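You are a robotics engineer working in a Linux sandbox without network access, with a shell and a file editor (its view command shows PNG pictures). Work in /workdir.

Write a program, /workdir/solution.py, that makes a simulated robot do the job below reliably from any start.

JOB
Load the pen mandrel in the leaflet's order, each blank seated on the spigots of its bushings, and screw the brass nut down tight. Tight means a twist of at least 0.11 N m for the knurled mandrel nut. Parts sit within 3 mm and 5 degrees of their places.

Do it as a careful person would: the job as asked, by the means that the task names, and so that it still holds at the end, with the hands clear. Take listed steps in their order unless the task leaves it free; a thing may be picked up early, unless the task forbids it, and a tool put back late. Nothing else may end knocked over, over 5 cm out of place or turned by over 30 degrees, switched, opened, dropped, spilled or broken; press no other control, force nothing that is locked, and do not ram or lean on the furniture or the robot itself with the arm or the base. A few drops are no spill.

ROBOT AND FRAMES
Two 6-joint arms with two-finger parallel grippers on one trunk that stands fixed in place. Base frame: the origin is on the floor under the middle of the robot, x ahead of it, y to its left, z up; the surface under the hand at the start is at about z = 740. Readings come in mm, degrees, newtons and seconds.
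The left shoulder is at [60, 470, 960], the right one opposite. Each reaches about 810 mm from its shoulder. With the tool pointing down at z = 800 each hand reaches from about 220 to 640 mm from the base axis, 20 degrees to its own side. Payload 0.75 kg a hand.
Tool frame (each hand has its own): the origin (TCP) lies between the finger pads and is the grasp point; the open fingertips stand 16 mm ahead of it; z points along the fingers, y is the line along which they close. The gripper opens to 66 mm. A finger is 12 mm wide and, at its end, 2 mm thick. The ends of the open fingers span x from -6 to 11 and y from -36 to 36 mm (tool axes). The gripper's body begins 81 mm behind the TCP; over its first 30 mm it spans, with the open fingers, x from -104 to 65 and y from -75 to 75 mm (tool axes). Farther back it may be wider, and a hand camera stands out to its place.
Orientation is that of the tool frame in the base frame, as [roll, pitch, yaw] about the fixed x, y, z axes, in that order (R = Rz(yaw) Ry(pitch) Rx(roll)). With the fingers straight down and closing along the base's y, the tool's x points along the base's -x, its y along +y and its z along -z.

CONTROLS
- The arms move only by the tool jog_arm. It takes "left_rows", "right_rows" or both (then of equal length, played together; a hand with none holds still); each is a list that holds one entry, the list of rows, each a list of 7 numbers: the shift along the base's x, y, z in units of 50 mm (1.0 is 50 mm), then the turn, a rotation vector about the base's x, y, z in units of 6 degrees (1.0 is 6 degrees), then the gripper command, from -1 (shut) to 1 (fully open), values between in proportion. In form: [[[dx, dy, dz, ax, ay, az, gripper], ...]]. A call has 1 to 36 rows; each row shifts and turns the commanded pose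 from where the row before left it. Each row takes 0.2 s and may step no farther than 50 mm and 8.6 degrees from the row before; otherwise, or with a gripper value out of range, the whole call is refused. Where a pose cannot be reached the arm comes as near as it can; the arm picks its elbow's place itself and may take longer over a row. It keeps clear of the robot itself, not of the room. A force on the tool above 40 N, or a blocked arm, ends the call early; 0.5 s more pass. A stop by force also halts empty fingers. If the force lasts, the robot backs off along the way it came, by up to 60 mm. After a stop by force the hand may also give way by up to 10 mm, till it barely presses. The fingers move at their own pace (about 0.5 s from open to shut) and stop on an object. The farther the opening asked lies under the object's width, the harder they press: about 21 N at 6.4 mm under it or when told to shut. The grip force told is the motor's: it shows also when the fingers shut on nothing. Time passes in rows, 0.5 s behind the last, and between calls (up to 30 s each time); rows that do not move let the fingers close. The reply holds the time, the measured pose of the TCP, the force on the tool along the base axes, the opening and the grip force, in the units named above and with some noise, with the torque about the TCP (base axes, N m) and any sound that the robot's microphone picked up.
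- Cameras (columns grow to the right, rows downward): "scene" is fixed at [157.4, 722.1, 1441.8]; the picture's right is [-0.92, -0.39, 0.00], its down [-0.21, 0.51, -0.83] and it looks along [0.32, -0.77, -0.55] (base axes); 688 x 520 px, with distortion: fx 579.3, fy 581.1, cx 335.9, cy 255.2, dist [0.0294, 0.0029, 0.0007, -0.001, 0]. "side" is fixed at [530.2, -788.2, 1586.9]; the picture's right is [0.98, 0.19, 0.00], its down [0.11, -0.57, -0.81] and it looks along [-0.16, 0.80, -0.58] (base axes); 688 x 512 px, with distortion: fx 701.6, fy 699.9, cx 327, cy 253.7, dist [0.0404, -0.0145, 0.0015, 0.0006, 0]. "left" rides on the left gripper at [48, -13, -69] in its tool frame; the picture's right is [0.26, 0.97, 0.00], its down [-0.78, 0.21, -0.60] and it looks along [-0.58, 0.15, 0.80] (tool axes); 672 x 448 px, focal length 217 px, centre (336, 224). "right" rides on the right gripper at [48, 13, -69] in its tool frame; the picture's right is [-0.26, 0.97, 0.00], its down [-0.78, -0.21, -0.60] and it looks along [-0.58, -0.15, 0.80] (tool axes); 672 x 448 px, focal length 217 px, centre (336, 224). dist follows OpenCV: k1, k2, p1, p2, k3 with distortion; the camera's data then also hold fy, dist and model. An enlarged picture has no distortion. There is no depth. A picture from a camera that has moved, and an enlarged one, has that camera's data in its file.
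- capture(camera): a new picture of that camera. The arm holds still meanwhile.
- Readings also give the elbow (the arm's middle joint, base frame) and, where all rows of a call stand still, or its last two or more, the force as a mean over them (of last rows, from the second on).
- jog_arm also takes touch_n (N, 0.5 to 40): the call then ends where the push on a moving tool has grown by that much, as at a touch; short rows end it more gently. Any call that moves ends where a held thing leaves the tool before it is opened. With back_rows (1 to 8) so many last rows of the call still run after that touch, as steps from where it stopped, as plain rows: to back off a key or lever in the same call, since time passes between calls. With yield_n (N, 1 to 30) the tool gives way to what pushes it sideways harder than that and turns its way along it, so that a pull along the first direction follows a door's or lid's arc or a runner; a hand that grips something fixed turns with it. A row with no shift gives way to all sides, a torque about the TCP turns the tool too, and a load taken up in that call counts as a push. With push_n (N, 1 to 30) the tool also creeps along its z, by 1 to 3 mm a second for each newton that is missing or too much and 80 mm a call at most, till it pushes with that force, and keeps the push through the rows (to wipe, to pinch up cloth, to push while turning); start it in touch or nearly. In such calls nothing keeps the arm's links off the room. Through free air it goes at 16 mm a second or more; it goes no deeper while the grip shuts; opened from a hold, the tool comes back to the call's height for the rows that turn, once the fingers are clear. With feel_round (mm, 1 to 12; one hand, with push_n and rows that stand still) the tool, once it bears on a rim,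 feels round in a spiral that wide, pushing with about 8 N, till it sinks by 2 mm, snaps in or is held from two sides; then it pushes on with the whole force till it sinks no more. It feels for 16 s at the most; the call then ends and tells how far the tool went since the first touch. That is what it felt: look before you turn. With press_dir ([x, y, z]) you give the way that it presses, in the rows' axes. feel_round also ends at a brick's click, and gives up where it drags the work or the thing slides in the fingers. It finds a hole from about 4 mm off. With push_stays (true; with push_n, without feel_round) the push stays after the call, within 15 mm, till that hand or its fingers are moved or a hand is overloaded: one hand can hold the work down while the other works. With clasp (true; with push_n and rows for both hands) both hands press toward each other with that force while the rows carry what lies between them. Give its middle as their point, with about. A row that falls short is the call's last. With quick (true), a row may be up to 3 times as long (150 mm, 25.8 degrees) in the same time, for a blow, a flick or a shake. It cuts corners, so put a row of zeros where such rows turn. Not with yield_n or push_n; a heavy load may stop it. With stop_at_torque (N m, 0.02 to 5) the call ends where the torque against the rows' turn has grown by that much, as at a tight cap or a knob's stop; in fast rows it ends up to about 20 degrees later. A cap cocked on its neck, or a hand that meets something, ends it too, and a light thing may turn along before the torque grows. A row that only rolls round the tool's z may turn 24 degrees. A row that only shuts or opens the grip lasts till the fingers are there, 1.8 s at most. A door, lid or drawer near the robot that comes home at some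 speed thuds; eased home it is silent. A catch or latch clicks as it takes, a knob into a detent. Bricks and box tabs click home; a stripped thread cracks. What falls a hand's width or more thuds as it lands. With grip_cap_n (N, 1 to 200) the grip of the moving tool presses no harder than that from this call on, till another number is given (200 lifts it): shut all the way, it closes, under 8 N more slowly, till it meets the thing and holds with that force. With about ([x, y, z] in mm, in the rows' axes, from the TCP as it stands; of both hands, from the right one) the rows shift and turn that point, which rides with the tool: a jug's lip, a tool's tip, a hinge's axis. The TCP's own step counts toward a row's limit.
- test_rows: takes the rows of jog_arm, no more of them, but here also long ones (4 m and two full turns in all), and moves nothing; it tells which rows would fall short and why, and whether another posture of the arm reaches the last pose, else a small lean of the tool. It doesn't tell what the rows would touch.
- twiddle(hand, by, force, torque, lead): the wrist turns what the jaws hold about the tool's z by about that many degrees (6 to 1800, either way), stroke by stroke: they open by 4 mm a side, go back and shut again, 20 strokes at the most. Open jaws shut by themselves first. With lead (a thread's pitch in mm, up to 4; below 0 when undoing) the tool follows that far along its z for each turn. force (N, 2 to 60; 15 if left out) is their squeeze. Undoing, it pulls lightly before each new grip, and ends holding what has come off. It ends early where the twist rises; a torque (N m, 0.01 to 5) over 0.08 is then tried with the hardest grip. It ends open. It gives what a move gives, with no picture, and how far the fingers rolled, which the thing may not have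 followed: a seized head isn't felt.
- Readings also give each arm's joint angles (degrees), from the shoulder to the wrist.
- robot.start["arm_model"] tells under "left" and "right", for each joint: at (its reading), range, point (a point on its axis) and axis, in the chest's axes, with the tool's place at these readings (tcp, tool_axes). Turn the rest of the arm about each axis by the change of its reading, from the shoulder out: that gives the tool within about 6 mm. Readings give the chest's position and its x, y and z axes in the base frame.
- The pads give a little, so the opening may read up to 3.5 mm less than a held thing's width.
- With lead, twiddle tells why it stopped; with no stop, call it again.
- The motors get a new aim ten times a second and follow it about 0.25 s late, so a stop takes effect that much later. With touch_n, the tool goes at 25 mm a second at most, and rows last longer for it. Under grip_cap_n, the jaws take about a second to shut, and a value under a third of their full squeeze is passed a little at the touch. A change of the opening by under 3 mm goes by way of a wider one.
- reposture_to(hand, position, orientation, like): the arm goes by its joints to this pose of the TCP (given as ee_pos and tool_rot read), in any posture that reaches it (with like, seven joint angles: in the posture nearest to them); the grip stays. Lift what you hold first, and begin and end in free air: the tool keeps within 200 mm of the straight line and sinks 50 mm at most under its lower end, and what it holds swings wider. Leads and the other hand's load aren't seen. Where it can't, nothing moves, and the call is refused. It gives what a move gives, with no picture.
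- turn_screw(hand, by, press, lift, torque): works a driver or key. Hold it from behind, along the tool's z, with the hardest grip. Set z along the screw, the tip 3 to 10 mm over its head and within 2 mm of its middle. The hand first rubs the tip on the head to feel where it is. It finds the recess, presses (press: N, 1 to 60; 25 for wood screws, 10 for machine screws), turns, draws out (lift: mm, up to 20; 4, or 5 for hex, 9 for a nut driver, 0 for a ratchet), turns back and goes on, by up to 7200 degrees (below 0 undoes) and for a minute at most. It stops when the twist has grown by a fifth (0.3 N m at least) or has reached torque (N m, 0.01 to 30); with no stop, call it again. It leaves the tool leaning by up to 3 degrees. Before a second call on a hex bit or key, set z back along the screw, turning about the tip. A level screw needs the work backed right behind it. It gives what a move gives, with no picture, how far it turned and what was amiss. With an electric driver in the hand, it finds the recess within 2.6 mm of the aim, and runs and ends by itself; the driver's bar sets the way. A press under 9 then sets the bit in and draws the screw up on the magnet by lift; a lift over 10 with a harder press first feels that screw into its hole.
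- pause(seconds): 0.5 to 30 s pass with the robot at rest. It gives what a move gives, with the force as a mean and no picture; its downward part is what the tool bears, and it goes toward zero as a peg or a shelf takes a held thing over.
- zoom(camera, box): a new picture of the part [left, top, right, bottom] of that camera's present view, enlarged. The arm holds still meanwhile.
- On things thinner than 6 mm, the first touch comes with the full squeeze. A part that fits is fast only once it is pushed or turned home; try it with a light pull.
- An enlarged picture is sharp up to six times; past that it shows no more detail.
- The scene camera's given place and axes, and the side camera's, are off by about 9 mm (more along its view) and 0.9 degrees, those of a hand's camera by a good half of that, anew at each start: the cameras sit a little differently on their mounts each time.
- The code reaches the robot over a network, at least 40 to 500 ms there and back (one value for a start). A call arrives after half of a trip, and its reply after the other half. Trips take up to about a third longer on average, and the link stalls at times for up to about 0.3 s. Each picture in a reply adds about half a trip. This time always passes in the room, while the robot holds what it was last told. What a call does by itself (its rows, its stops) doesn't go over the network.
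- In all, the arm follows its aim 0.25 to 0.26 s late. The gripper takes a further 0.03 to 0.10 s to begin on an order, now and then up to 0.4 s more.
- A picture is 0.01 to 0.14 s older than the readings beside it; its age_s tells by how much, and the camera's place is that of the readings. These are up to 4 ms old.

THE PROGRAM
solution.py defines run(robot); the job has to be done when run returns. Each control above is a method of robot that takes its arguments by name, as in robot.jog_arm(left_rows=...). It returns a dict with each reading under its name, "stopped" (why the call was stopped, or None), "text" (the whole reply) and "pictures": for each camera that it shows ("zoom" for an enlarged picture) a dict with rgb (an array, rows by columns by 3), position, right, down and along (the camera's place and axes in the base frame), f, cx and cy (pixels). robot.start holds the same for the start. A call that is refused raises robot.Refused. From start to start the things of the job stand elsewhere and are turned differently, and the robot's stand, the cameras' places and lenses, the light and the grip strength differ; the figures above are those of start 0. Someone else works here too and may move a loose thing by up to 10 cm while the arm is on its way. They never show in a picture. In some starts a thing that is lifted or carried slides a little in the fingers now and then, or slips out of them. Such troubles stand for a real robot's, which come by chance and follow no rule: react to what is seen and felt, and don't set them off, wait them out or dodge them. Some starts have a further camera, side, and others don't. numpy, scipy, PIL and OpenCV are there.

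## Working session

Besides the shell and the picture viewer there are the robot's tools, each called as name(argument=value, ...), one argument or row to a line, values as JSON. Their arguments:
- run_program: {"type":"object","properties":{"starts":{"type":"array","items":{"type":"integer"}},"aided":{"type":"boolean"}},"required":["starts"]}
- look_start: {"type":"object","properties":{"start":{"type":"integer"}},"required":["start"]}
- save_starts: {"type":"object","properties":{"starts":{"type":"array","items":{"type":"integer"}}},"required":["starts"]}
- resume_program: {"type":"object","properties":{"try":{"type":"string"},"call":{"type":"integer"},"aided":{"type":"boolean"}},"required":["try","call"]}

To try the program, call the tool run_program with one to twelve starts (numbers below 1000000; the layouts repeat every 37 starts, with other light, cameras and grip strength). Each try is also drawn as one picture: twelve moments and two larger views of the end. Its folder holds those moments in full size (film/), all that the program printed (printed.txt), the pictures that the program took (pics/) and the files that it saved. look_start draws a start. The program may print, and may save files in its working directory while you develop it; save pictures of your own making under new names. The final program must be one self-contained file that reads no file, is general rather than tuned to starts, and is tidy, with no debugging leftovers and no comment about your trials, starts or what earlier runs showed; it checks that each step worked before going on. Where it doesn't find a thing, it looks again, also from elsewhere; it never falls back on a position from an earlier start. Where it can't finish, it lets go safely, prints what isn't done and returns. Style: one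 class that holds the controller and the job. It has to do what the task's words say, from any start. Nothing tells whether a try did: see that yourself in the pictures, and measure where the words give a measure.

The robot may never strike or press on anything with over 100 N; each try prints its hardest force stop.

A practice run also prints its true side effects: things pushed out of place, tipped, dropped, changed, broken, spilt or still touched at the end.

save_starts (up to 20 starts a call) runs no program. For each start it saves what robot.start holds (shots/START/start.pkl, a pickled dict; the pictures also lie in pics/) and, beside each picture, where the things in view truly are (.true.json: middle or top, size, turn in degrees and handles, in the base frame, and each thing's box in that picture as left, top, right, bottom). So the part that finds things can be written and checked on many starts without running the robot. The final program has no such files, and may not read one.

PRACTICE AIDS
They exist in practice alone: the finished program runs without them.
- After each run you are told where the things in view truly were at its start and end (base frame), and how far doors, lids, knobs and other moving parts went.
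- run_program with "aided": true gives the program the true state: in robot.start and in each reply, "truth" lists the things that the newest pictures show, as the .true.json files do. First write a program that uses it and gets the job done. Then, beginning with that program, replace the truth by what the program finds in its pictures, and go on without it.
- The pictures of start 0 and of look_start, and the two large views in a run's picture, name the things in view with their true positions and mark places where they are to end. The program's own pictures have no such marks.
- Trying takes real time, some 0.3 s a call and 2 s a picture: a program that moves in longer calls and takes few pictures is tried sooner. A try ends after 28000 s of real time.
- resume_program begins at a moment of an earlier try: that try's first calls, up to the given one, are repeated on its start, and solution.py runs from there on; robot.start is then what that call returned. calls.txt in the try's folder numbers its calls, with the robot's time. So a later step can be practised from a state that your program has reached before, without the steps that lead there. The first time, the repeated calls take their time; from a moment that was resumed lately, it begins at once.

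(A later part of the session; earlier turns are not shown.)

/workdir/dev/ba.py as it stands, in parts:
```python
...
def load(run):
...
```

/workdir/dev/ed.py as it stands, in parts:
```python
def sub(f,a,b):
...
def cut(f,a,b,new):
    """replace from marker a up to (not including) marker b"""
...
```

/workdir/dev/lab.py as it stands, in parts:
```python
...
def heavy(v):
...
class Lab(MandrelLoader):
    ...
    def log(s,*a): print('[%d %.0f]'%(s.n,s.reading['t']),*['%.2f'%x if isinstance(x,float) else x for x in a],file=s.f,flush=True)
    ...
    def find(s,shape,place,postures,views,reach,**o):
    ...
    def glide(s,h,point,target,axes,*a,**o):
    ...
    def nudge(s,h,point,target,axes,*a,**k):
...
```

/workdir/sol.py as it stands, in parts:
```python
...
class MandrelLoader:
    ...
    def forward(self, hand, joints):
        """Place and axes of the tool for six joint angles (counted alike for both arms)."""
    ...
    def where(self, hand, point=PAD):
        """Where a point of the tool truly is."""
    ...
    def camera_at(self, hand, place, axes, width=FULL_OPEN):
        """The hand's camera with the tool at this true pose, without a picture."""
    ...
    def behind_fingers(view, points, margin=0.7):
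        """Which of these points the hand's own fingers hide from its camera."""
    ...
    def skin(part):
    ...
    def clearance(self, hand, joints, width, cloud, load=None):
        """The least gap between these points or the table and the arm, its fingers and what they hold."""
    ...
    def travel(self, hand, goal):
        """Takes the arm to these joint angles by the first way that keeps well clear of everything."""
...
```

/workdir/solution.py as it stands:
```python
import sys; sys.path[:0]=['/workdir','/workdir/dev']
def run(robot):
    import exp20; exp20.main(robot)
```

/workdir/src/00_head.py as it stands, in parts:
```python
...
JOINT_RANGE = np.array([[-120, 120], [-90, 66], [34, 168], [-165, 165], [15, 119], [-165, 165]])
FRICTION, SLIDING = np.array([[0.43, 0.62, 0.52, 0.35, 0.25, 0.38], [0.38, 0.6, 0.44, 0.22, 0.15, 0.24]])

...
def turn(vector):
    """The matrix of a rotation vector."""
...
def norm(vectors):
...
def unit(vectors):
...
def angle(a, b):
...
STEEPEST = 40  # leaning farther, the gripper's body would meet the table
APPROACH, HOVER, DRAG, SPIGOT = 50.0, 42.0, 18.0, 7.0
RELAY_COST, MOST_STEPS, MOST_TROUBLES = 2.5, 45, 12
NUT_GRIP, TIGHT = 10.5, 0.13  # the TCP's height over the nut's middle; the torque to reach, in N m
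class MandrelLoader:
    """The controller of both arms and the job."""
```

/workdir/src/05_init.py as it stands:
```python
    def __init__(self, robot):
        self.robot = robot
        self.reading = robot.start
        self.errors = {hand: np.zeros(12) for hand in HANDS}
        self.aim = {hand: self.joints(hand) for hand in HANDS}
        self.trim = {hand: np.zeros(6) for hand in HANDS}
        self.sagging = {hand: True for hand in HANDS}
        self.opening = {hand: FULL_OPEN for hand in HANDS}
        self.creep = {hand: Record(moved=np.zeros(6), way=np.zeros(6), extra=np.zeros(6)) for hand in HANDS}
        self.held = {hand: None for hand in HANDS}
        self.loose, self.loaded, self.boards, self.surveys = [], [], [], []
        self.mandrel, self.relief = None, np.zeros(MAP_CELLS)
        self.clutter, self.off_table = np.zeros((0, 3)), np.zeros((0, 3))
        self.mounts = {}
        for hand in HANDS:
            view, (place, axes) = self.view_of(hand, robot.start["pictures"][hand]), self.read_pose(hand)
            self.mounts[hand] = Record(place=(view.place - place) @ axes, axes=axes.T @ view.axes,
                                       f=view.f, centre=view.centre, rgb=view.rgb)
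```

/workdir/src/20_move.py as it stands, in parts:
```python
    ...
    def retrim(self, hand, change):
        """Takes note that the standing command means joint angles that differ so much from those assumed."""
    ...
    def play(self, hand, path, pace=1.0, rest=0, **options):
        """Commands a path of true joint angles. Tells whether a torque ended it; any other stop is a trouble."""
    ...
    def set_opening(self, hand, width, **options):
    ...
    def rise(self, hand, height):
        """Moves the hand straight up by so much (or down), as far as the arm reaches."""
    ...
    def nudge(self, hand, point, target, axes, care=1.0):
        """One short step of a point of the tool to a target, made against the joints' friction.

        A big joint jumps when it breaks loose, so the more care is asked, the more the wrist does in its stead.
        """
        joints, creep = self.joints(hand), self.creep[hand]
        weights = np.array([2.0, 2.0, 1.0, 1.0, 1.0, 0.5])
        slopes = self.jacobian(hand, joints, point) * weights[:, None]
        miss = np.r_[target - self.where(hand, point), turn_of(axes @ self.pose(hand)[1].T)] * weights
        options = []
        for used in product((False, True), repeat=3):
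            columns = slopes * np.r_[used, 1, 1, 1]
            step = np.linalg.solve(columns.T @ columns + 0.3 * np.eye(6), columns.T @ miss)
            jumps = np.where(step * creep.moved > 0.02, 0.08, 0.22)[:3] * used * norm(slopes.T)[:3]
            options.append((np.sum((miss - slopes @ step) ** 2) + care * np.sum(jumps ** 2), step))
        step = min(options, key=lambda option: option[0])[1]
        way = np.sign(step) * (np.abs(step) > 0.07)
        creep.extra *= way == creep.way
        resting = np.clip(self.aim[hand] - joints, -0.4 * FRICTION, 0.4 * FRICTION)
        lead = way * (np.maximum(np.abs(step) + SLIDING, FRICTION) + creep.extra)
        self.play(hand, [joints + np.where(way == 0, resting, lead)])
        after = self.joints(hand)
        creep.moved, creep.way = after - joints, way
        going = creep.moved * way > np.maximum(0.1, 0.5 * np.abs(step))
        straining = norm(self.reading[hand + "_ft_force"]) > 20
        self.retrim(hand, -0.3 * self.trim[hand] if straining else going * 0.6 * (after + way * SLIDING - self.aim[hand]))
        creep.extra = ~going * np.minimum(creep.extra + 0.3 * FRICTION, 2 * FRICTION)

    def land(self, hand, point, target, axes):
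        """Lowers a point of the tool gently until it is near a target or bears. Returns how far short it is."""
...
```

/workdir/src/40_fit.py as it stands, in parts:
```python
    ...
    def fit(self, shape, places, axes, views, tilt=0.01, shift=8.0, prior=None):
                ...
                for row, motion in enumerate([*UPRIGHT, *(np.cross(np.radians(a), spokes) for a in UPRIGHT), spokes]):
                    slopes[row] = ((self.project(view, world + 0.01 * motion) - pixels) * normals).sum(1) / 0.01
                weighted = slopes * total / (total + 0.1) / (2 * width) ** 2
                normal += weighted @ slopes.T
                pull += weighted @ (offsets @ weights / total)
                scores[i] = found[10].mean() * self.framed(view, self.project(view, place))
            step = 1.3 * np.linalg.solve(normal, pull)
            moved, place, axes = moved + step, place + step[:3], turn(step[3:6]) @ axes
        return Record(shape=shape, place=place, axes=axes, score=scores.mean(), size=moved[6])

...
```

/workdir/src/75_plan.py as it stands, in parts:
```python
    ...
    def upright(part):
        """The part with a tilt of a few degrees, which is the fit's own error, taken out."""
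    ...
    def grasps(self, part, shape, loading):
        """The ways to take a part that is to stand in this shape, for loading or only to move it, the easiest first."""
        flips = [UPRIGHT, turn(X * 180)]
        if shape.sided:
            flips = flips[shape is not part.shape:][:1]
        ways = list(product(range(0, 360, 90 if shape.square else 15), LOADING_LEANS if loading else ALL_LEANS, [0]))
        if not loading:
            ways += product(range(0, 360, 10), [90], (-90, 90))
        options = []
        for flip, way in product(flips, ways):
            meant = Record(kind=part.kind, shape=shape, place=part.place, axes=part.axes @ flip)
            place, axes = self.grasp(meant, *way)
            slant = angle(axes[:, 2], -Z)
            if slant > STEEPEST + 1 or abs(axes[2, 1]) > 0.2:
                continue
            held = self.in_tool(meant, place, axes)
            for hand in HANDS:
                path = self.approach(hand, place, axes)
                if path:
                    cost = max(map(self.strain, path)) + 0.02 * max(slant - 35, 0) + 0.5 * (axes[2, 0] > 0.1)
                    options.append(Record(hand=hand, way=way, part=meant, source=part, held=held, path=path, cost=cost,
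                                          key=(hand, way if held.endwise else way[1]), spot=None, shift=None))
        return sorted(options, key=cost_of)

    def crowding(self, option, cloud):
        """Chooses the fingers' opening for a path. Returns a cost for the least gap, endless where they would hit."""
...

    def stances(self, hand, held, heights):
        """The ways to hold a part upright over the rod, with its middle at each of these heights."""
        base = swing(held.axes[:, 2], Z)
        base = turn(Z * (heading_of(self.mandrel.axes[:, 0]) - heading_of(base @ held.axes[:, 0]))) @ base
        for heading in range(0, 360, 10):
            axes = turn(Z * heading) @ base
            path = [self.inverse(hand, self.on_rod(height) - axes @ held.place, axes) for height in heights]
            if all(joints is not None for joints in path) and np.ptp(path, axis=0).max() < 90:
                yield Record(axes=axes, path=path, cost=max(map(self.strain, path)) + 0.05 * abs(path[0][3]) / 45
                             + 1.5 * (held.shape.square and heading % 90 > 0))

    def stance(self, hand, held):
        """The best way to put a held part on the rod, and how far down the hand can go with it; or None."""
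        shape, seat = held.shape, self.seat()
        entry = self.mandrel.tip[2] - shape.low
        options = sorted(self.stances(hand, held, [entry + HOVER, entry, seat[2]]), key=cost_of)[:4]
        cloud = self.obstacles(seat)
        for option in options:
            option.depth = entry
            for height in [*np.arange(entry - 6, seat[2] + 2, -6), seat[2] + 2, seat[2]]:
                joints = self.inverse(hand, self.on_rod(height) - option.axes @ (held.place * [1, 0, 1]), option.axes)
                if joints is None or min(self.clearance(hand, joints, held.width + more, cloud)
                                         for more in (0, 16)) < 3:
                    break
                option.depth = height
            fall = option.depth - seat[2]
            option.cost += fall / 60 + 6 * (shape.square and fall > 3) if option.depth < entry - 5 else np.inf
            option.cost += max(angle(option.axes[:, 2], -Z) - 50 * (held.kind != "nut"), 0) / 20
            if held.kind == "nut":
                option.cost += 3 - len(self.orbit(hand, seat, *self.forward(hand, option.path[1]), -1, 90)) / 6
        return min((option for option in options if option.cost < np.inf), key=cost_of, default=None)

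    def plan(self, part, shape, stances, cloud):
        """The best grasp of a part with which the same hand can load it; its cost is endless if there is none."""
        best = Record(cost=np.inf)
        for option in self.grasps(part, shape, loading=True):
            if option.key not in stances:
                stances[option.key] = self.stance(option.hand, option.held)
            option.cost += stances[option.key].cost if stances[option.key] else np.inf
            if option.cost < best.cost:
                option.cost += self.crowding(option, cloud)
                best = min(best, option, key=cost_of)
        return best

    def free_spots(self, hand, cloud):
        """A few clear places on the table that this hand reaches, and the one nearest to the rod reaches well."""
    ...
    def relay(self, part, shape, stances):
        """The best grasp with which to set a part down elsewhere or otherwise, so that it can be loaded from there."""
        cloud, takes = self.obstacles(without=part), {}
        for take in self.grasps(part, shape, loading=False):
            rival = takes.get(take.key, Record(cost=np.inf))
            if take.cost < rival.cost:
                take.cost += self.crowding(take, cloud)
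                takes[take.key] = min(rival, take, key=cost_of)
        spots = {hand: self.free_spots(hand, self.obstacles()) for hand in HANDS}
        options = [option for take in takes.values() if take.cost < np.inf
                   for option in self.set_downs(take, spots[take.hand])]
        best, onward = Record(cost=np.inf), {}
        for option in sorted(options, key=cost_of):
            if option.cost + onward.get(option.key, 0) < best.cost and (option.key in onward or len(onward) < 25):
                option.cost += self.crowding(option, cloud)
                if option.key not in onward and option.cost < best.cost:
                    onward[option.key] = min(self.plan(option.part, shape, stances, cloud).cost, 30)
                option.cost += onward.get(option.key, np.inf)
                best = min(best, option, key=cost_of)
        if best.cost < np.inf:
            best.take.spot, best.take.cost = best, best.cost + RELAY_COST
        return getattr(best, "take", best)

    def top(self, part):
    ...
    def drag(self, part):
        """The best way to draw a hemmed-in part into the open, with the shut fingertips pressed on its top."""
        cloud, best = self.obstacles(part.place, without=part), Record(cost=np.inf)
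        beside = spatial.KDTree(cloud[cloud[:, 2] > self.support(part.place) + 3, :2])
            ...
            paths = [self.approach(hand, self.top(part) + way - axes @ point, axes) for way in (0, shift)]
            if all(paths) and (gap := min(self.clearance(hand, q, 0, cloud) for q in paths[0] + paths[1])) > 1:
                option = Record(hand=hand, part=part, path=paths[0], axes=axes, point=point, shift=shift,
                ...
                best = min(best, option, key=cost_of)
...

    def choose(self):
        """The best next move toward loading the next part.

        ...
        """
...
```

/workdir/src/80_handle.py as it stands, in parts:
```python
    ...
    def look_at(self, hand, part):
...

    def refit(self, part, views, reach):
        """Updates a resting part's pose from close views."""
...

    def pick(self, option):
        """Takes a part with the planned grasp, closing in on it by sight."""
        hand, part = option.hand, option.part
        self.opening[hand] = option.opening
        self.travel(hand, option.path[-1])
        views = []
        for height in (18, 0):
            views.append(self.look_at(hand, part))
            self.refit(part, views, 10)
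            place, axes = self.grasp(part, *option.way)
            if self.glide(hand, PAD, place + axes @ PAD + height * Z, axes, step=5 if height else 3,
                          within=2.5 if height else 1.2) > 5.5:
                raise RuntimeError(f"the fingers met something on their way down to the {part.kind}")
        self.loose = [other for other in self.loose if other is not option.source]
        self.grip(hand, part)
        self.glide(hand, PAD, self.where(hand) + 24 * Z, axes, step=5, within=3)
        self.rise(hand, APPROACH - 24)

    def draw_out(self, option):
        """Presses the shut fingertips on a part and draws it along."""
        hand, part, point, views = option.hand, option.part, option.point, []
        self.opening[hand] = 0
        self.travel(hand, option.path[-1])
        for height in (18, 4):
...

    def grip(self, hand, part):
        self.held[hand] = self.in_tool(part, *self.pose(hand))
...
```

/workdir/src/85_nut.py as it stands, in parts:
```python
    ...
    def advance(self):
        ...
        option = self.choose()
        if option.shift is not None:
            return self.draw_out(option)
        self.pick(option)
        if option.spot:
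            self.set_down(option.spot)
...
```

```bash
cd /workdir && cat dev/lab.py dev/ed.py dev/sm.sh dev/L.sh dev/t44.py dev/exp20.py; cat build.py
```

```text
import sys,os,pickle,time,traceback; sys.path[:0]=['/workdir','/workdir/dev']
from sol import *
import sol
np.set_printoptions(precision=1,suppress=True,linewidth=200)
isp=lambda t:any(w in t['name'] for w in('spacer','bushing','blank','washer','mandrel nut'))
STATE=('n','errors','aim','trim','sagging','surveys','opening','held','loose','loaded','boards','mandrel','clutter','relief','mounts','off_table')
def light(v):
    return Record(**{k:x for k,x in v.__dict__.items() if k not in('layers','edges','soft_edges','rgb','light')},png=cv2.imencode('.png',v.rgb)[1])
def heavy(v):
    if not hasattr(v,'rgb'): v.rgb=cv2.imdecode(v.png,1)
    return v
class Lab(MandrelLoader):
    """logs everything to log.txt, keeps views"""
    def __init__(s,robot,state=None):
        s.views=[]; s.n=0; s.f=open('log.txt','w'); s.trace=[]; s.ident=[]; s.fits=[]
        if 'right' not in robot.start.get('pictures',{}) or 'left' not in robot.start['pictures']:
            st=dict(robot.pause(seconds=.5)); st['pictures']={h:robot.capture(camera=h)['pictures'][h] for h in HANDS}; robot.start=st
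        super().__init__(robot); s.truth=robot.start.get('truth'); s.views=[]
        if state:
            d=pickle.load(open(state,'rb')); s.n=d.pop('n')+3; s.__dict__.update(d)
            for p in s.loose: p.shape=SHAPES[p.kind]; s.upright(p)
            for p,(k,sh) in zip(s.loaded,ORDER): p.shape=sh
    def log(s,*a): print('[%d %.0f]'%(s.n,s.reading['t']),*['%.2f'%x if isinstance(x,float) else x for x in a],file=s.f,flush=True)
    def checkpoint(s,tag):
        s.log('checkpoint',tag)
        pickle.dump({k:getattr(s,k) for k in STATE},open('state_%s.pkl'%tag,'wb'))
    def call(s,name,**kw):
        r=super().call(name,**kw); s.n+=1
        if r.get('truth'): s.truth=r['truth']
        if 'left_ee_pos' in r: s.trace.append(dict(n=s.n,t=r['t'],name=name,**{h:(s.aim[h].copy(),s.joints(h),s.where(h),r[h+'_ft_force'],r[h+'_torque'],r[h+'_width']) for h in HANDS}))
        x=[l for l in r['text'].split('\n') if l and not l.startswith(('left_','right_','chest','t:','taken')) and 'joints allow' not in l and 'stops so far' not in l and 'times; it has' not in l]
        if x: s.log('SAYS',name,str(x)[:300])
        return r
    def view_of(s,h,p):
        v=super().view_of(h,p); v.call=s.n; v.light=light(v); s.views.append(v.light); return v
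    def calibrate(s,views):
        r=super().calibrate(views); s.log('calib',float(r))
        for v in views: s.place_view(v.light)
        return r
    def save(s):
        pickle.dump((s.views,s.trace,s.ident),open('views.pkl','wb')); pickle.dump(s.fits,open('fits.pkl','wb')); s.log('cpu',time.process_time())
    def identify(s,blob,views):
        r=super().identify(blob,views); s.ident.append((blob,[v.light for v in views])); r.sort(key=lambda p:-p.merit)
        s.log('blob',blob.colour,float(blob.strength),blob.place,*['%s %.2f g%.0f z%.1f'%(p.kind[:3],p.score,p.gap,p.axes[2,2]) for p in r[:4]]); return r
    def find(s,shape,place,postures,views,reach,**o):
        r=super().find(shape,place,postures,views,reach,**o)
        if 'prior' in o:
            h=views[0].hand; p,R=s.pose(h)
            s.log('  fit#%d'%len(s.fits),sys._getframe(1).f_code.co_name,len(views),'sc',float(r.score),'sz%.1f'%(100*r.size),'d',r.place-place,'tilt%.1f'%min(angle(r.axes[:,2],Z),angle(r.axes[:,2],-Z)),'tool',(r.place-p)@R)
            s.fits.append((Record(**r.__dict__),[v.light for v in views],place,postures,reach,o))
        return r
    def glide(s,h,point,target,axes,*a,**o):
        n=s.n; r=super().glide(h,point,target,axes,*a,**o); s.log('  glide',s.n-n,'err',s.where(h,point)-target,'tilt%.1f'%norm(turn_of(axes@s.pose(h)[1].T))); return r
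    def feel_down(s,h,rim,depth):
        n=s.n; r=super().feel_down(h,rim,depth); m=s.mouth(s.held[h]); zs=np.array([t['pos'][2] for t in s.trace if t['n']>n and 'pos' in t])-rim[2]
        st=zs[1:][np.abs(np.diff(zs))<.3] if len(zs)>1 else []
        s.log('  feel',r,s.n-n,'err',s.where(h,m)-rim,'stall',len(st),float(np.median(st)) if len(st) else '','F',s.reading[h+'_ft_force'],'rimz',float(rim[2])); return r
    def nudge(s,h,point,target,axes,*a,**k):
        p0=s.where(h,point); super().nudge(h,point,target,axes,*a,**k); c=s.creep[h]
        s.trace[-1].update(err=s.where(h,point)-target,asked=target-p0,hand=h,way=c.way.copy(),pos=s.where(h,point),tilt=turn_of(axes@s.pose(h)[1].T))
    def stroke(s,h,nut,start):
        r=super().stroke(h,nut,start); s.log('  stroke',h,float(r[0]),r[1],'nut',nut.place,'back',s.pose(h)[0]-nut.place); return r
def offline(state):
    m=MandrelLoader.__new__(MandrelLoader); m.__dict__.update(pickle.load(open(state,'rb')))
    for p in m.loose: p.shape=SHAPES[p.kind]
    return m
def overlay(m,shape,place,axes,view,half=None,col=(0,255,0)):
    img=heavy(view).rgb[...,::-1].astype(np.float32); img=np.clip(255*(img/np.percentile(img,99))**.7,0,255).astype(np.uint8).copy()
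    for p in m.outline(shape,place,axes,view)[1] if shape else (): cv2.circle(img,tuple(int(x) for x in np.round(p*16)),10,col,-1,cv2.LINE_AA,4)
    if half:
        x,y=m.project(view,place).astype(int); img=cv2.copyMakeBorder(img,half*2,half*2,half*2,half*2,0)[y+half:y+3*half,x+half:x+3*half]
    return img
def _wrap(name,after=None):
    inner=getattr(Lab,name)
    def f(s,*a,**k):
        try: r=inner(s,*a,**k)
        except Exception as e:
            if not getattr(e,'seen',0):
                e.seen=1; s.log('TROUBLE in',name,type(e).__name__[:7],e); s.checkpoint('t%d'%s.n)
                if not isinstance(e,RuntimeError): s.log('TRACE',traceback.format_exc())
            raise
        if after: after(s,r,*a)
        return r
    setattr(Lab,name,f)
_wrap('advance',lambda s,r:s.checkpoint('p%d'%len(s.loaded)))
_wrap('recover',lambda s,r:s.log('RECOVERED',len(s.loaded)))
_wrap('choose',lambda s,o:s.log('PLAN',o.part.kind,o.hand,getattr(o,'way',o.shift),float(o.cost),'DRAG' if o.shift is not None else 'RELAY' if o.spot else '','up%.1f'%o.part.axes[2,2]))
_wrap('survey',lambda s,r:(s.log('STOCK',' '.join('%s%s'%(p.kind[:2],np.round(p.place).astype(int)) for p in s.loose)),s.log('rod',s.mandrel.tip,float(min(norm((s.mandrel.tip-s.shoulder(h))[:2]) for h in HANDS))),s.checkpoint('s%d'%len(s.surveys))))
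_wrap('sweep',lambda s,r,*a:s.log('SWEEP',r[0],float(angle(r[1][:,2],-Z))))
_wrap('start_nut',lambda s,r,*a:s.checkpoint('nut'))
def main(robot,state=None,recover=False,attempts=5):
    m=Lab(robot,state); sol.MOST_TROUBLES=attempts
    sol.print=lambda *a:m.log('PRINT',*a)
    try:
        if recover: m.recover()
        m.work()
    finally: m.save()
def sub(f,a,b):
    f='/workdir/src/'+f; s=open(f).read(); assert s.count(a)==1,(f,a,s.count(a)); open(f,'w').write(s.replace(a,b))
def cut(f,a,b,new):
    """replace from marker a up to (not including) marker b"""
    f='/workdir/src/'+f; s=open(f).read(); assert s.count(a)==1,(f,a,s.count(a)); i=s.index(a); j=s.index(b,i) if b else len(s); open(f,'w').write(s[:i]+new+s[j:])
#!/bin/bash
# sm.sh NNN : summary of all starts of a run
for d in /workdir/runs/$1_start*; do echo "== $(basename $d) $(grep -m1 ' rod ' $d/log.txt | sed 's/.*rod//;s/  */ /g') plans $(grep -c PLAN $d/log.txt) relays $(grep -c RELAY $d/log.txt) strokes $(grep -c stroke $d/log.txt) $(grep SWEEP $d/log.txt | sed 's/.*SWEEP//' | tr '\n' ' ') $(tail -1 $d/log.txt)"; grep -E "TROUBLE|PRINT [^T]|PRINT The|SAYS|RECOVERED" $d/log.txt | grep -v "torque grew" | cut -c1-150 | head -${2:-12}; done
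L () 
{ 
    sed -e 's/  */ /g' -e 's/\[ /[/g' runs/$1/log.txt | awk -v a=$2 -v b=$3 '{n=substr($1,2)+0; if(n>=a&&n<=b) print}' | grep -v -E "blob|checkpoint|PRINT" | cut -c1-140
}
from lab import *
for st in sys.argv[1:]:
    m=offline('/workdir/runs/%s.pkl'%st)
    for k in range(4):
        t=time.time(); o=m.choose()
        if o.shift is not None: print('DRAG',o.part.kind,o.hand,o.shift,o.axes[:,2]*10,o.point,o.cost); o.part.place=o.part.place+o.shift; continue
        print(st,'  ',o.part.kind,o.part.place,o.hand,o.way,'%.2f'%o.cost,o.opening,o.spot and (o.spot.part.place,o.spot.part.axes[:,2]),'%.1fs'%(time.time()-t))
        if not o.spot: break
        m.loose=[p for p in m.loose if p is not o.source]+[o.spot.part]
from lab import *
class Exp(MandrelLoader):
    mode=0
    def nudge(self, hand, point, target, axes, care=1.0):
        joints, creep = self.joints(hand), self.creep[hand]
        weights = np.array([2.0, 2.0, 1.0, 1.0, 1.0, 0.5])
        slopes = self.jacobian(hand, joints, point) * weights[:, None]
        miss = np.r_[target - self.where(hand, point), turn_of(axes @ self.pose(hand)[1].T)] * weights
        options = []
        for used in product((False, True), repeat=3):
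            columns = slopes * np.r_[used, 1, 1, 1]
            step = np.linalg.solve(columns.T @ columns + 0.3 * np.eye(6), columns.T @ miss)
            jumps = np.where(step * creep.moved > 0.02, 0.08, 0.22)[:3] * used * norm(slopes.T)[:3]
            options.append((np.sum((miss - slopes @ step) ** 2) + care * np.sum(jumps ** 2), step))
        step = min(options, key=lambda option: option[0])[1]
        way = np.sign(step) * (np.abs(step) > 0.07)
        creep.extra *= way == creep.way
        resting = np.clip(self.aim[hand] - joints, -0.4 * FRICTION, 0.4 * FRICTION)
        lead = way * (np.maximum(np.abs(step) + SLIDING, FRICTION) + creep.extra)
        goal=joints + np.where(way == 0, resting, lead)
        self.play(hand, [goal] if self.mode<3 else [(goal+self.aim[hand])/2,goal])
        after = self.joints(hand); cmd=self.aim[hand]-self.sag(hand,self.aim[hand])
        creep.moved, creep.way = after - joints, way
        going = creep.moved * way > np.maximum(0.1, 0.5 * np.abs(step))
        if self.mode==0: r=going * 0.6 * (after + way * SLIDING - self.aim[hand])
        else:
            slid=np.sign(creep.moved)*(going|(np.abs(creep.moved)>0.2))
            r=np.abs(slid)*(after+slid*SLIDING-self.aim[hand])
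            r=0.5*r if self.mode==1 else np.clip(0.4*r,-.25,.25)
        self.retrim(hand,r)
        creep.extra = ~going * np.minimum(creep.extra + 0.3 * FRICTION, 2 * FRICTION)
        self.T.append(dict(mode=self.mode,case=self.case,q=after,dq=after-joints,cmd=cmd,step=step,way=way,err=self.where(hand,point)-target,trim=self.trim[hand].copy()))
def main(robot):
    m=Exp(robot); m.T=[]; G=[]; m.park('right')
    for case,(x,y,z,hd,lean) in enumerate([(339,-66,880,270,15),(396,-99,880,330,35),(400,120,990,310,10)]):
        for rep in range(2):
          for mode in range(4):
            m.mode,m.case=mode,case; R=attitude(hd,lean); p=np.array([x,y,z],float)
            m.follow('left',m.inverse('left',p+[-40,60,70],R)); m.follow('left',m.inverse('left',p+50*Z,R))
            for h,st,w in((18,5,2.5),(0,3,1.0)):
                n=len(m.T); tg=p+R@PAD+h*Z+[1,-1,0]; m.glide('left',PAD,tg,R,step=st,within=w); G.append((mode,case,h,len(m.T)-n,*(m.where('left')-tg)))
    pickle.dump((m.T,G),open('exp.pkl','wb'))
import glob
open('/workdir/sol.py','w').write(''.join(open(f).read() for f in sorted(glob.glob('/workdir/src/*.py'))))
```

```bash
cd /workdir && . dev/L.sh; grep -E "PLAN|TROUBLE|STOCK| rod " runs/038_start82/log.txt | sed -e 's/  */ /g' | cut -c1-200 | head -30; echo; grep -E "PLAN|TROUBLE|STOCK| rod " runs/038_start48/log.txt | sed -e 's/  */ /g' | cut -c1-200 | head -30; ls runs/038_start82/*.pkl runs/038_start48/*.pkl | xargs -n1 basename | tr '\n' ' '
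```

```text
[78 157] STOCK en[239 -6 748] mi[259 -64 751] sp[349 -59 747] en[ 357 -202 766] ye[ 277 -117 761] nu[303 -5 748] pu[ 504 -123 766] wa[ 267 -235 768] sp[420 -24 754]
[78 157] rod [394.8 -30.7 942.2] 552.33
[78 157] PLAN spacer left [ 4.7 17.4 0. ] 16.10 DRAG up1.0
[80 193] TROUBLE in advance Runtime the spacer is no longer where it was seen
[181 374] STOCK en[239 -6 748] mi[259 -63 751] sp[349 -59 746] ye[ 277 -117 760] en[ 357 -202 765] nu[303 -6 747] wa[ 267 -235 768] pu[ 505 -123 765] sp[420 -24 754]
[181 374] rod [394.8 -30.7 942.2] 552.33
[181 374] PLAN spacer left [ 4.7 17.4 0. ] 16.06 DRAG up1.0
[183 413] TROUBLE in advance Runtime the spacer is no longer where it was seen
[286 602] STOCK en[239 -5 749] mi[259 -64 751] sp[349 -59 745] en[ 357 -202 766] ye[ 277 -117 761] nu[303 -6 748] pu[ 505 -123 765] wa[ 267 -235 768] sp[420 -24 753]
[286 602] rod [394.8 -30.7 942.2] 552.33
[286 602] PLAN spacer left [ 4.7 17.4 0. ] 16.12 DRAG up1.0
[288 638] TROUBLE in advance Runtime the spacer is no longer where it was seen
[388 812] STOCK en[239 -6 748] mi[259 -64 751] sp[349 -59 746] ye[ 278 -117 760] en[ 357 -202 766] nu[304 -6 748] pu[ 505 -123 765] wa[ 267 -235 768] sp[420 -24 754]
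[388 812] rod [394.8 -30.7 942.2] 552.33
[388 812] PLAN spacer left [ 4.7 17.4 0. ] 16.12 DRAG up1.0
[390 848] TROUBLE in advance Runtime the spacer is no longer where it was seen
[491 1031] STOCK en[239 -6 747] mi[259 -64 751] sp[349 -59 747] en[ 357 -202 766] ye[ 277 -117 760] nu[303 -6 748] pu[ 505 -123 764] wa[ 267 -235 768] sp[420 -25 753]
[491 1031] rod [394.8 -30.7 942.2] 552.33
[491 1031] PLAN spacer left [ 4.7 17.4 0. ] 16.16 DRAG up1.0
[493 1067] TROUBLE in advance Runtime the spacer is no longer where it was seen

[78 166] STOCK mi[520 -33 749] sp[318 154 746] en[481 33 746] ye[310 94 760] pu[441 30 763] en[344 -44 765] sp[309 271 761] nu[416 227 747] wa[248 -49 767]
[78 166] rod [400.3 122.2 939. ] 486.58
[78 166] PLAN spacer left (240, 35, 0) 0.88 up1.0
[147 258] PLAN end bushing left (0, 35, 0) 2.07 up1.0
[149 265] TROUBLE in advance Runtime the end bushing is no longer where it was seen
[250 460] STOCK mi[521 -33 748] en[481 33 746] ye[310 94 759] pu[441 30 763] en[344 -44 764] sp[309 271 763] wa[248 -50 767] nu[416 227 747]
[250 460] rod [401.8 122.3 937.8] 487.57
[250 460] PLAN end bushing left (0, 35, 0) 2.14 up1.0
[252 481] TROUBLE in advance Runtime the end bushing is no longer where it was seen
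[353 673] STOCK mi[520 -33 748] ye[310 94 759] pu[441 30 763] nu[416 227 747] en[344 -43 763] en[481 33 746] sp[309 272 761] wa[248 -49 770]
[353 673] rod [401.8 122.3 937.8] 487.57
[353 673] PLAN end bushing left (0, 35, 0) 2.07 up1.0
[355 700] TROUBLE in advance Runtime the end bushing is no longer where it was seen
[455 895] STOCK mi[521 -33 748] en[481 33 745] ye[310 94 759] pu[441 30 763] nu[416 227 747] en[344 -44 764] sp[309 270 764] wa[248 -49 767]
[455 895] rod [401.8 122.3 937.8] 487.57
[455 895] PLAN end bushing left (255, 40, 0) 2.08 up1.0
[516 979] PLAN purple blank left (0, 30, 0) 0.03 up1.0
[593 1070] PLAN middle bushing right (75, 40, 0) 0.82 up1.0
[657 1145] PLAN yellow blank left (180, 8, 0) 0.01 up1.0
[732 1235] PLAN end bushing left (300, 8, 0) 0.67 up1.0
[804 1310] PLAN spacer left (75, 15, 0) 0.79 up1.0
[864 1379] PLAN washer left (225, 30, 0) 0.42 up1.0
[925 1446] PLAN nut left (30, 8, 0) 0.40 up1.0
fits.pkl state_nut.pkl state_p1.pkl state_p2.pkl state_p3.pkl state_p4.pkl state_p5.pkl state_p6.pkl state_p7.pkl state_p8.pkl state_p9.pkl state_s1.pkl state_s2.pkl state_s3.pkl state_s4.pkl state_t149.pkl state_t252.pkl state_t355.pkl views.pkl fits.pkl state_s1.pkl state_s2.pkl state_s3.pkl state_s4.pkl state_s5.pkl state_t183.pkl state_t288.pkl state_t390.pkl state_t493.pkl state_t80.pkl views.pkl 
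```

```bash
cd /workdir && cat dev/vf.py dev/why.py dev/tr.py truth_util.py | head -80; df -h /workdir | tail -1; du -sh runs
```

```text
from lab import *
from mont import mont
m=MandrelLoader.__new__(MandrelLoader); ims=[];lab=[]
for a in sys.argv[1:]:
    if 'start' in a: run=a; F=pickle.load(open('/workdir/runs/%s/fits.pkl'%run,'rb')); continue
    r,views=F[int(a)][:2]; v=views[-1]; ims.append(overlay(m,r.shape,r.place,r.axes,v)); lab.append('%s #%s %.2f'%(run[9:],a,r.score))
mont(ims,3,448,labels=lab)
from lab import *
def why(m,part,shape):
    cloud=m.obstacles(without=part); rows=[]
    for o in m.grasps(part,shape,False):
        w=o.held.width+16
        g=[m.clearance(o.hand,j,w,cloud) for j in o.path]
        # which cloud
        parts={'clut':m.clutter,'rod':m.post(m.mandrel.collar,m.mandrel.tip,3),'plate':np.vstack([m.slab(m.mandrel),m.mandrel.collar+ROD_FOOT.points]),**{p.kind[:3]+str(i):m.skin(p) for i,p in enumerate(m.loose+m.loaded) if p is not part},**{'b%d'%i:m.slab(b) for i,b in enumerate(m.boards)}}
        worst=sorted((min(m.clearance(o.hand,j,w,c) for j in o.path),k) for k,c in parts.items())[:2]
        rows.append((min(g),o.hand,o.way,o.cost,worst))
    rows.sort(key=lambda r:-r[0]); print(part.kind,part.place,part.axes[:,2]*10,len(rows))
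    for r in rows[:12]: print('  gap %.1f %s %s c%.1f'%r[:4],' '.join('%s %.1f'%(k,g) for g,k in r[4]))
if __name__=='__main__':
    m=offline('/workdir/runs/'+sys.argv[1]); kind,shape=ORDER[len(m.loaded)]
    for p in m.loose:
        if p.kind==kind: why(m,p,shape)
from lab import *
V,T,_=pickle.load(open('/workdir/runs/%s/views.pkl'%sys.argv[1],'rb')); a,b=int(sys.argv[2]),int(sys.argv[3]); last=None
I=lambda x:' '.join('%d'%v for v in np.round(x))
for t in T:
    if 'hand' in t and a<=t['n']<=b:
        aim,q,p,F,M,w=t[t['hand']]
        print(t['n'],'ask',I(t['asked']*10),'| e',I(t['err']*10),'|',''.join('-0+'[int(x)+1] for x in t['way']),'lag',I((aim-q)*100),'| dq',I((q-last)*100) if last is not None else I(q),*(['| F',I(F),'z%.1f'%t['pos'][2]] if len(sys.argv)>4 else [])); last=q
import json
def truth(s):
    d={}
    for c in ['scene','side','left','right']:
        try: t=json.load(open(f'/workdir/shots/{s}/pics/000_{c}.true.json'))
        except Exception as e: continue
        for x in t['things']:
            d[(x['name'],tuple(x['centre']))]=x
    return [d[k] for k in sorted(d)]
/dev/vda        252G  8.3G   73G  11% /
6.7G	runs
```

```bash
cd /workdir && cat > /tmp/e1.py <<'EOF'
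import sys; sys.path[:0]=['/workdir/dev']
from ed import *
sub('05_init.py','self.loose, self.loaded, self.boards, self.surveys = [], [], [], []','self.loose, self.loaded, self.boards, self.surveys, self.setbacks = [], [], [], [], []')
sub('20_move.py','''        self.play(hand, [joints + np.where(way == 0, resting, lead)])
''','''        goal = joints + np.where(way == 0, resting, lead)
        self.play(hand, [(self.aim[hand] + goal) / 2, goal] if joints[2] < STRETCHED else [goal])
''')
cut('20_move.py','        straining = norm(','        creep.extra = ~going','''        sliding = np.sign(creep.moved) * (going | (np.abs(creep.moved) > 0.2) & (np.arange(6) < 3))
        surplus = np.abs(sliding) * (after + sliding * SLIDING - self.aim[hand])
        straining = norm(self.reading[hand + "_ft_force"]) > 20
        self.retrim(hand, -0.3 * self.trim[hand] if straining else np.where(going, 0.6, 0.3) * surplus)
''')
sub('00_head.py','''FRICTION, SLIDING =''','''STRETCHED = 52  # under this angle of the elbow, the arm is hard to steer
FRICTION, SLIDING =''')
sub('75_plan.py','''                    cost = max(map(self.strain, path)) + 0.02 * max(slant - 35, 0) + 0.5 * (axes[2, 0] > 0.1)
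''','''                    cost = (max(map(self.strain, path)) + max(STRETCHED - path[0][2], 0) / 12
                            + 0.02 * max(slant - 35, 0) + 0.5 * (axes[2, 0] > 0.1))
''')
sub('75_plan.py','''    def stances(self, hand, held, heights):''','''    def doubt(self, option, cloud):
        """A cost for coming at a part from where something hides it, or from where a try has failed before."""
        camera, part = self.lookout(option), option.part
        ray, offsets = unit(camera.place - part.place), cloud[cloud[:, 2] > part.place[2]] - part.place
        screened = (norm(offsets - np.outer(np.maximum(offsets @ ray, 15), ray)) < 10.5).any()
        return (1.5 * screened + 3 * max(self.behind_fingers(camera, self.skin(part)).mean() - 0.2, 0)
                + 3 * sum(norm(camera.place - place) < 40 for place in self.setbacks))

    def lookout(self, option):
        """The hand's camera at the top of a path."""
        return self.camera_at(option.hand, *self.forward(option.hand, option.path[-1]), option.opening)

    def stances(self, hand, held, heights):''')
sub('75_plan.py','''                option.cost += self.crowding(option, cloud)
                best = min(best, option, key=cost_of)
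        return best

    def free_spots''','''                option.cost += self.crowding(option, cloud) + self.doubt(option, cloud)
                best = min(best, option, key=cost_of)
        return best

    def free_spots''')
sub('75_plan.py','take.cost += self.crowding(take, cloud)','take.cost += self.crowding(take, cloud) + self.doubt(take, cloud)')
sub('75_plan.py','''option.cost += fall / 60 + 6 * (shape.square and fall > 3) if option.depth < entry - 5 else np.inf''','''option.cost += fall / 60 + (fall > 60) + 6 * (shape.square and fall > 3) + np.where(fall > 0 and option.depth > entry - 5, np.inf, 0)''') if 0 else None
cut('75_plan.py','            if all(paths) and (gap :=','    def choose','''            if not all(paths):
                continue
            gap = min(self.clearance(hand, joints, width, cloud)
                      for path in paths for joints, width in zip(path, (0, PEEP, PEEP)))
            option = Record(hand=hand, part=part, path=paths[0], axes=axes, point=point, shift=shift, opening=PEEP)
            option.cost = (14 + max(map(self.strain, option.path)) + max(1 - gap / 10, 0) + (lean < 0)
                           + self.doubt(option, cloud) if gap > 1 else np.inf)
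            best = min(best, option, key=cost_of)
        return best

''')
sub('00_head.py','APPROACH, HOVER, DRAG, SPIGOT = 50.0, 42.0, 18.0, 7.0','APPROACH, HOVER, DRAG, SPIGOT = 50.0, 42.0, 18.0, 7.0\nPEEP = 28.0  # an opening through which the camera sees what lies under the fingertips')
cut('80_handle.py','    def refit(','    def pick(','''    def refit(self, part, views):
        """Updates a resting part's pose from close views; where it fits poorly, tries it turned a little each way."""
        nearby = [turn(10 * way) @ part.axes for way in (0 * Z, *UPRIGHT, *-UPRIGHT)]
        for postures in (nearby[:1], nearby):
            found = self.find(part.shape, part.place, postures, views, 10, keep=len(postures), tilt=3, shift=4,
                              prior=part.place)
            if found.score > 0.48:
                break
        if found.score < 0.35:
            raise RuntimeError(f"the {part.kind} is no longer where it was seen")
        part.place, part.axes = found.place, found.axes
        return self.upright(part)

''')
sub('80_handle.py','''            self.refit(part, views, 10)
            place, axes = self.grasp''','''            self.refit(part, views)
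            place, axes = self.grasp''')
cut('80_handle.py','        self.opening[hand] = 0\n','    def grip(self','''        self.opening[hand] = option.opening
        self.travel(hand, option.path[-1])
        for height, opening in ((22, option.opening), (4, 0)):
            views.append(self.look_at(hand, part))
            self.refit(part, views)
            self.set_opening(hand, opening)
            self.glide(hand, point, self.top(part) + height * Z, option.axes, step=4, within=1.2)
        self.land(hand, point, self.top(part) - 7 * Z, option.axes)
        start = self.where(hand, point) - 1.5 * Z
        for share in np.minimum(np.arange(1, 10) / 7, 1):
            self.nudge(hand, point, start + share * option.shift, option.axes, care=0.1)
        self.rise(hand, APPROACH)
        self.set_opening(hand, option.opening)
        part.place = part.place + option.shift
        self.refit(part, [self.look_at(hand, part)])

''')
sub('85_nut.py','''        if option.shift is not None:
            return self.draw_out(option)
        self.pick(option)
        if option.spot:''','''        self.setbacks.append(self.lookout(option).place)
        (self.pick if option.shift is None else self.draw_out)(option)
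        self.setbacks.pop()
        if option.shift is not None:
            return
        if option.spot:''')
EOF
python3 /tmp/e1.py && python3 build.py && sed -i "s/'surveys','opening'/'surveys','setbacks','opening'/; s/m=MandrelLoader.__new__(MandrelLoader); m.__dict__.update/m=MandrelLoader.__new__(MandrelLoader); m.setbacks=[]; m.__dict__.update/" dev/lab.py && cd dev && python3 t44.py 038_start82/state_s1 038_start48/state_p1 038_start21/state_p4 2>&1 | cut -c1-170 | head -30
```

```text
DRAG spacer left [ 4.7 17.4  0. ] [-3.2 -5.6 -7.7] [-3.  0. 16.] 16.097411121401144
038_start82/state_s1    spacer [349.2 -58.9 746.6] right (0, 35, 0) 2.12 31.0 None 4.9s
038_start48/state_p1    end bushing [480.9  32.8 745.7] left (255, 40, 0) 2.25 31.6 None 2.2s
038_start21/state_p4    yellow blank [561.9  47.4 764.9] left (270, 22, 0) 14.65 35.9 None 1.5s
```

```bash
cd /workdir && cat > dev/t50.py <<'EOF'
from lab import *
import glob,re
m=MandrelLoader.__new__(MandrelLoader)
for d in sorted(glob.glob('/workdir/runs/038_start*')):
    F=pickle.load(open(d+'/fits.pkl','rb'))
    for l in open(d+'/log.txt'):
        g=re.search(r'fit#(\d+) refit',l)
        if not g: continue
        r,views,place,postures,reach,o=F[int(g.group(1))]
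        if r.score>.48: continue
        views=[heavy(v) for v in views]; t=time.time()
        nearby=[turn(10*w)@postures[0] for w in (0*Z,*UPRIGHT,*-UPRIGHT)]
        f=m.find(r.shape,place,nearby,views,10,keep=7,**o)
        print(d[-8:],g.group(1),len(views),'r%.1f'%r.shape.radius,'%.2f -> %.2f'%(r.score,f.score),r.place-place,f.place-place,'%.0f'%angle(f.axes[:,2],postures[0][:,2]),'%.1fs'%(time.time()-t))
EOF
cd dev && python3 t50.py | cut -c1-170 | head -40
```

```text
start123 22 2 r7.8 0.30 -> 0.31 [-1.5  1.7  4.4] [-1.6  1.9  4.6] 0 5.3s
_start15 22 2 r7.8 0.14 -> 0.15 [ 2.2  6.4 12. ] [1.2 5.2 8.6] 3 6.2s
_start15 25 1 r7.8 0.27 -> 0.53 [1.  0.  2.5] [ 1.   0.6 -0.6] 10 1.9s
_start15 28 1 r7.8 0.47 -> 0.47 [-0.9 -1.2 -2.3] [-0.9 -1.2 -2.3] 1 1.9s
_start21 7 1 r7.8 0.07 -> 0.07 [-7.4  2.6  3. ] [-7.8  1.5  0.4] 1 1.5s
_start24 42 1 r7.5 0.11 -> 0.11 [1.3 1.9 0.8] [0.8 0.9 1.7] 3 0.9s
_start48 7 1 r7.8 0.18 -> 0.18 [-6.1  2.2  1.4] [-6.2  2.2  1.5] 3 1.2s
_start48 10 1 r7.8 0.14 -> 0.18 [-8.9  3.8  2.3] [-5.3  3.8 -3.1] 2 1.3s
_start48 13 1 r7.8 0.16 -> 0.25 [-7.2  3.8  2.6] [-2.   4.8 -0.6] 15 1.2s
_start57 60 1 r11.9 0.02 -> 0.02 [3.2 4.  1.9] [3.2 4.  1.9] 1 1.7s
_start82 0 1 r7.5 0.00 -> 0.00 [0. 0. 0.] [0. 0. 0.] 0 0.2s
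_start82 3 1 r7.5 0.00 -> 0.00 [ 0.  0. -0.] [ 0.  0. -0.] 0 0.2s
_start82 6 1 r7.5 0.00 -> 0.00 [0. 0. 0.] [0. 0. 0.] 0 0.1s
_start82 9 1 r7.5 0.00 -> 0.00 [0. 0. 0.] [0. 0. 0.] 0 0.1s
_start82 12 1 r7.5 0.00 -> 0.00 [0. 0. 0.] [0. 0. 0.] 0 0.1s
```

```bash
cd /workdir && cat > /tmp/e2.py <<'EOF'
import sys; sys.path[:0]=['/workdir/dev']
from ed import *
sub('40_fit.py','score=scores.mean(), size=moved[6])','score=scores.mean(), latest=scores[-1], size=moved[6])')
sub('80_handle.py','        if found.score < 0.35:\n            raise RuntimeError(f"the {part.kind} is no longer','        if found.score < 0.35 or found.latest < 0.25:\n            raise RuntimeError(f"the {part.kind} is no longer')
EOF
python3 /tmp/e2.py && python3 build.py && cat > dev/t51.py <<'EOF'
from lab import *
import glob,re
m=MandrelLoader.__new__(MandrelLoader); out=[]
for d in sorted(glob.glob('/workdir/runs/038_start*'))[:7]:
    F=pickle.load(open(d+'/fits.pkl','rb'))
    for l in open(d+'/log.txt'):
        g=re.search(r'fit#(\d+) refit 2',l)
        if not g: continue
        r,views,place,postures,reach,o=F[int(g.group(1))]
        f=m.find(r.shape,place,postures,[heavy(v) for v in views],10,**o); out.append((f.latest,f.score))
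print(' '.join('%.2f/%.2f'%x for x in sorted(out)[:14]),len(out))
EOF
cd dev && python3 t51.py | cut -c1-300; cd ..; printf "import sys; sys.path[:0]=['/workdir','/workdir/dev']\ndef run(robot):\n    import lab; lab.main(robot, attempts=6)\n" > solution.py; cat solution.py
```

```text
0.00/0.30 0.00/0.14 0.47/0.52 0.49/0.54 0.50/0.53 0.51/0.57 0.52/0.55 0.54/0.50 0.54/0.58 0.55/0.57 0.58/0.56 0.58/0.59 0.59/0.60 0.60/0.60 77
import sys; sys.path[:0]=['/workdir','/workdir/dev']
def run(robot):
    import lab; lab.main(robot, attempts=6)
```

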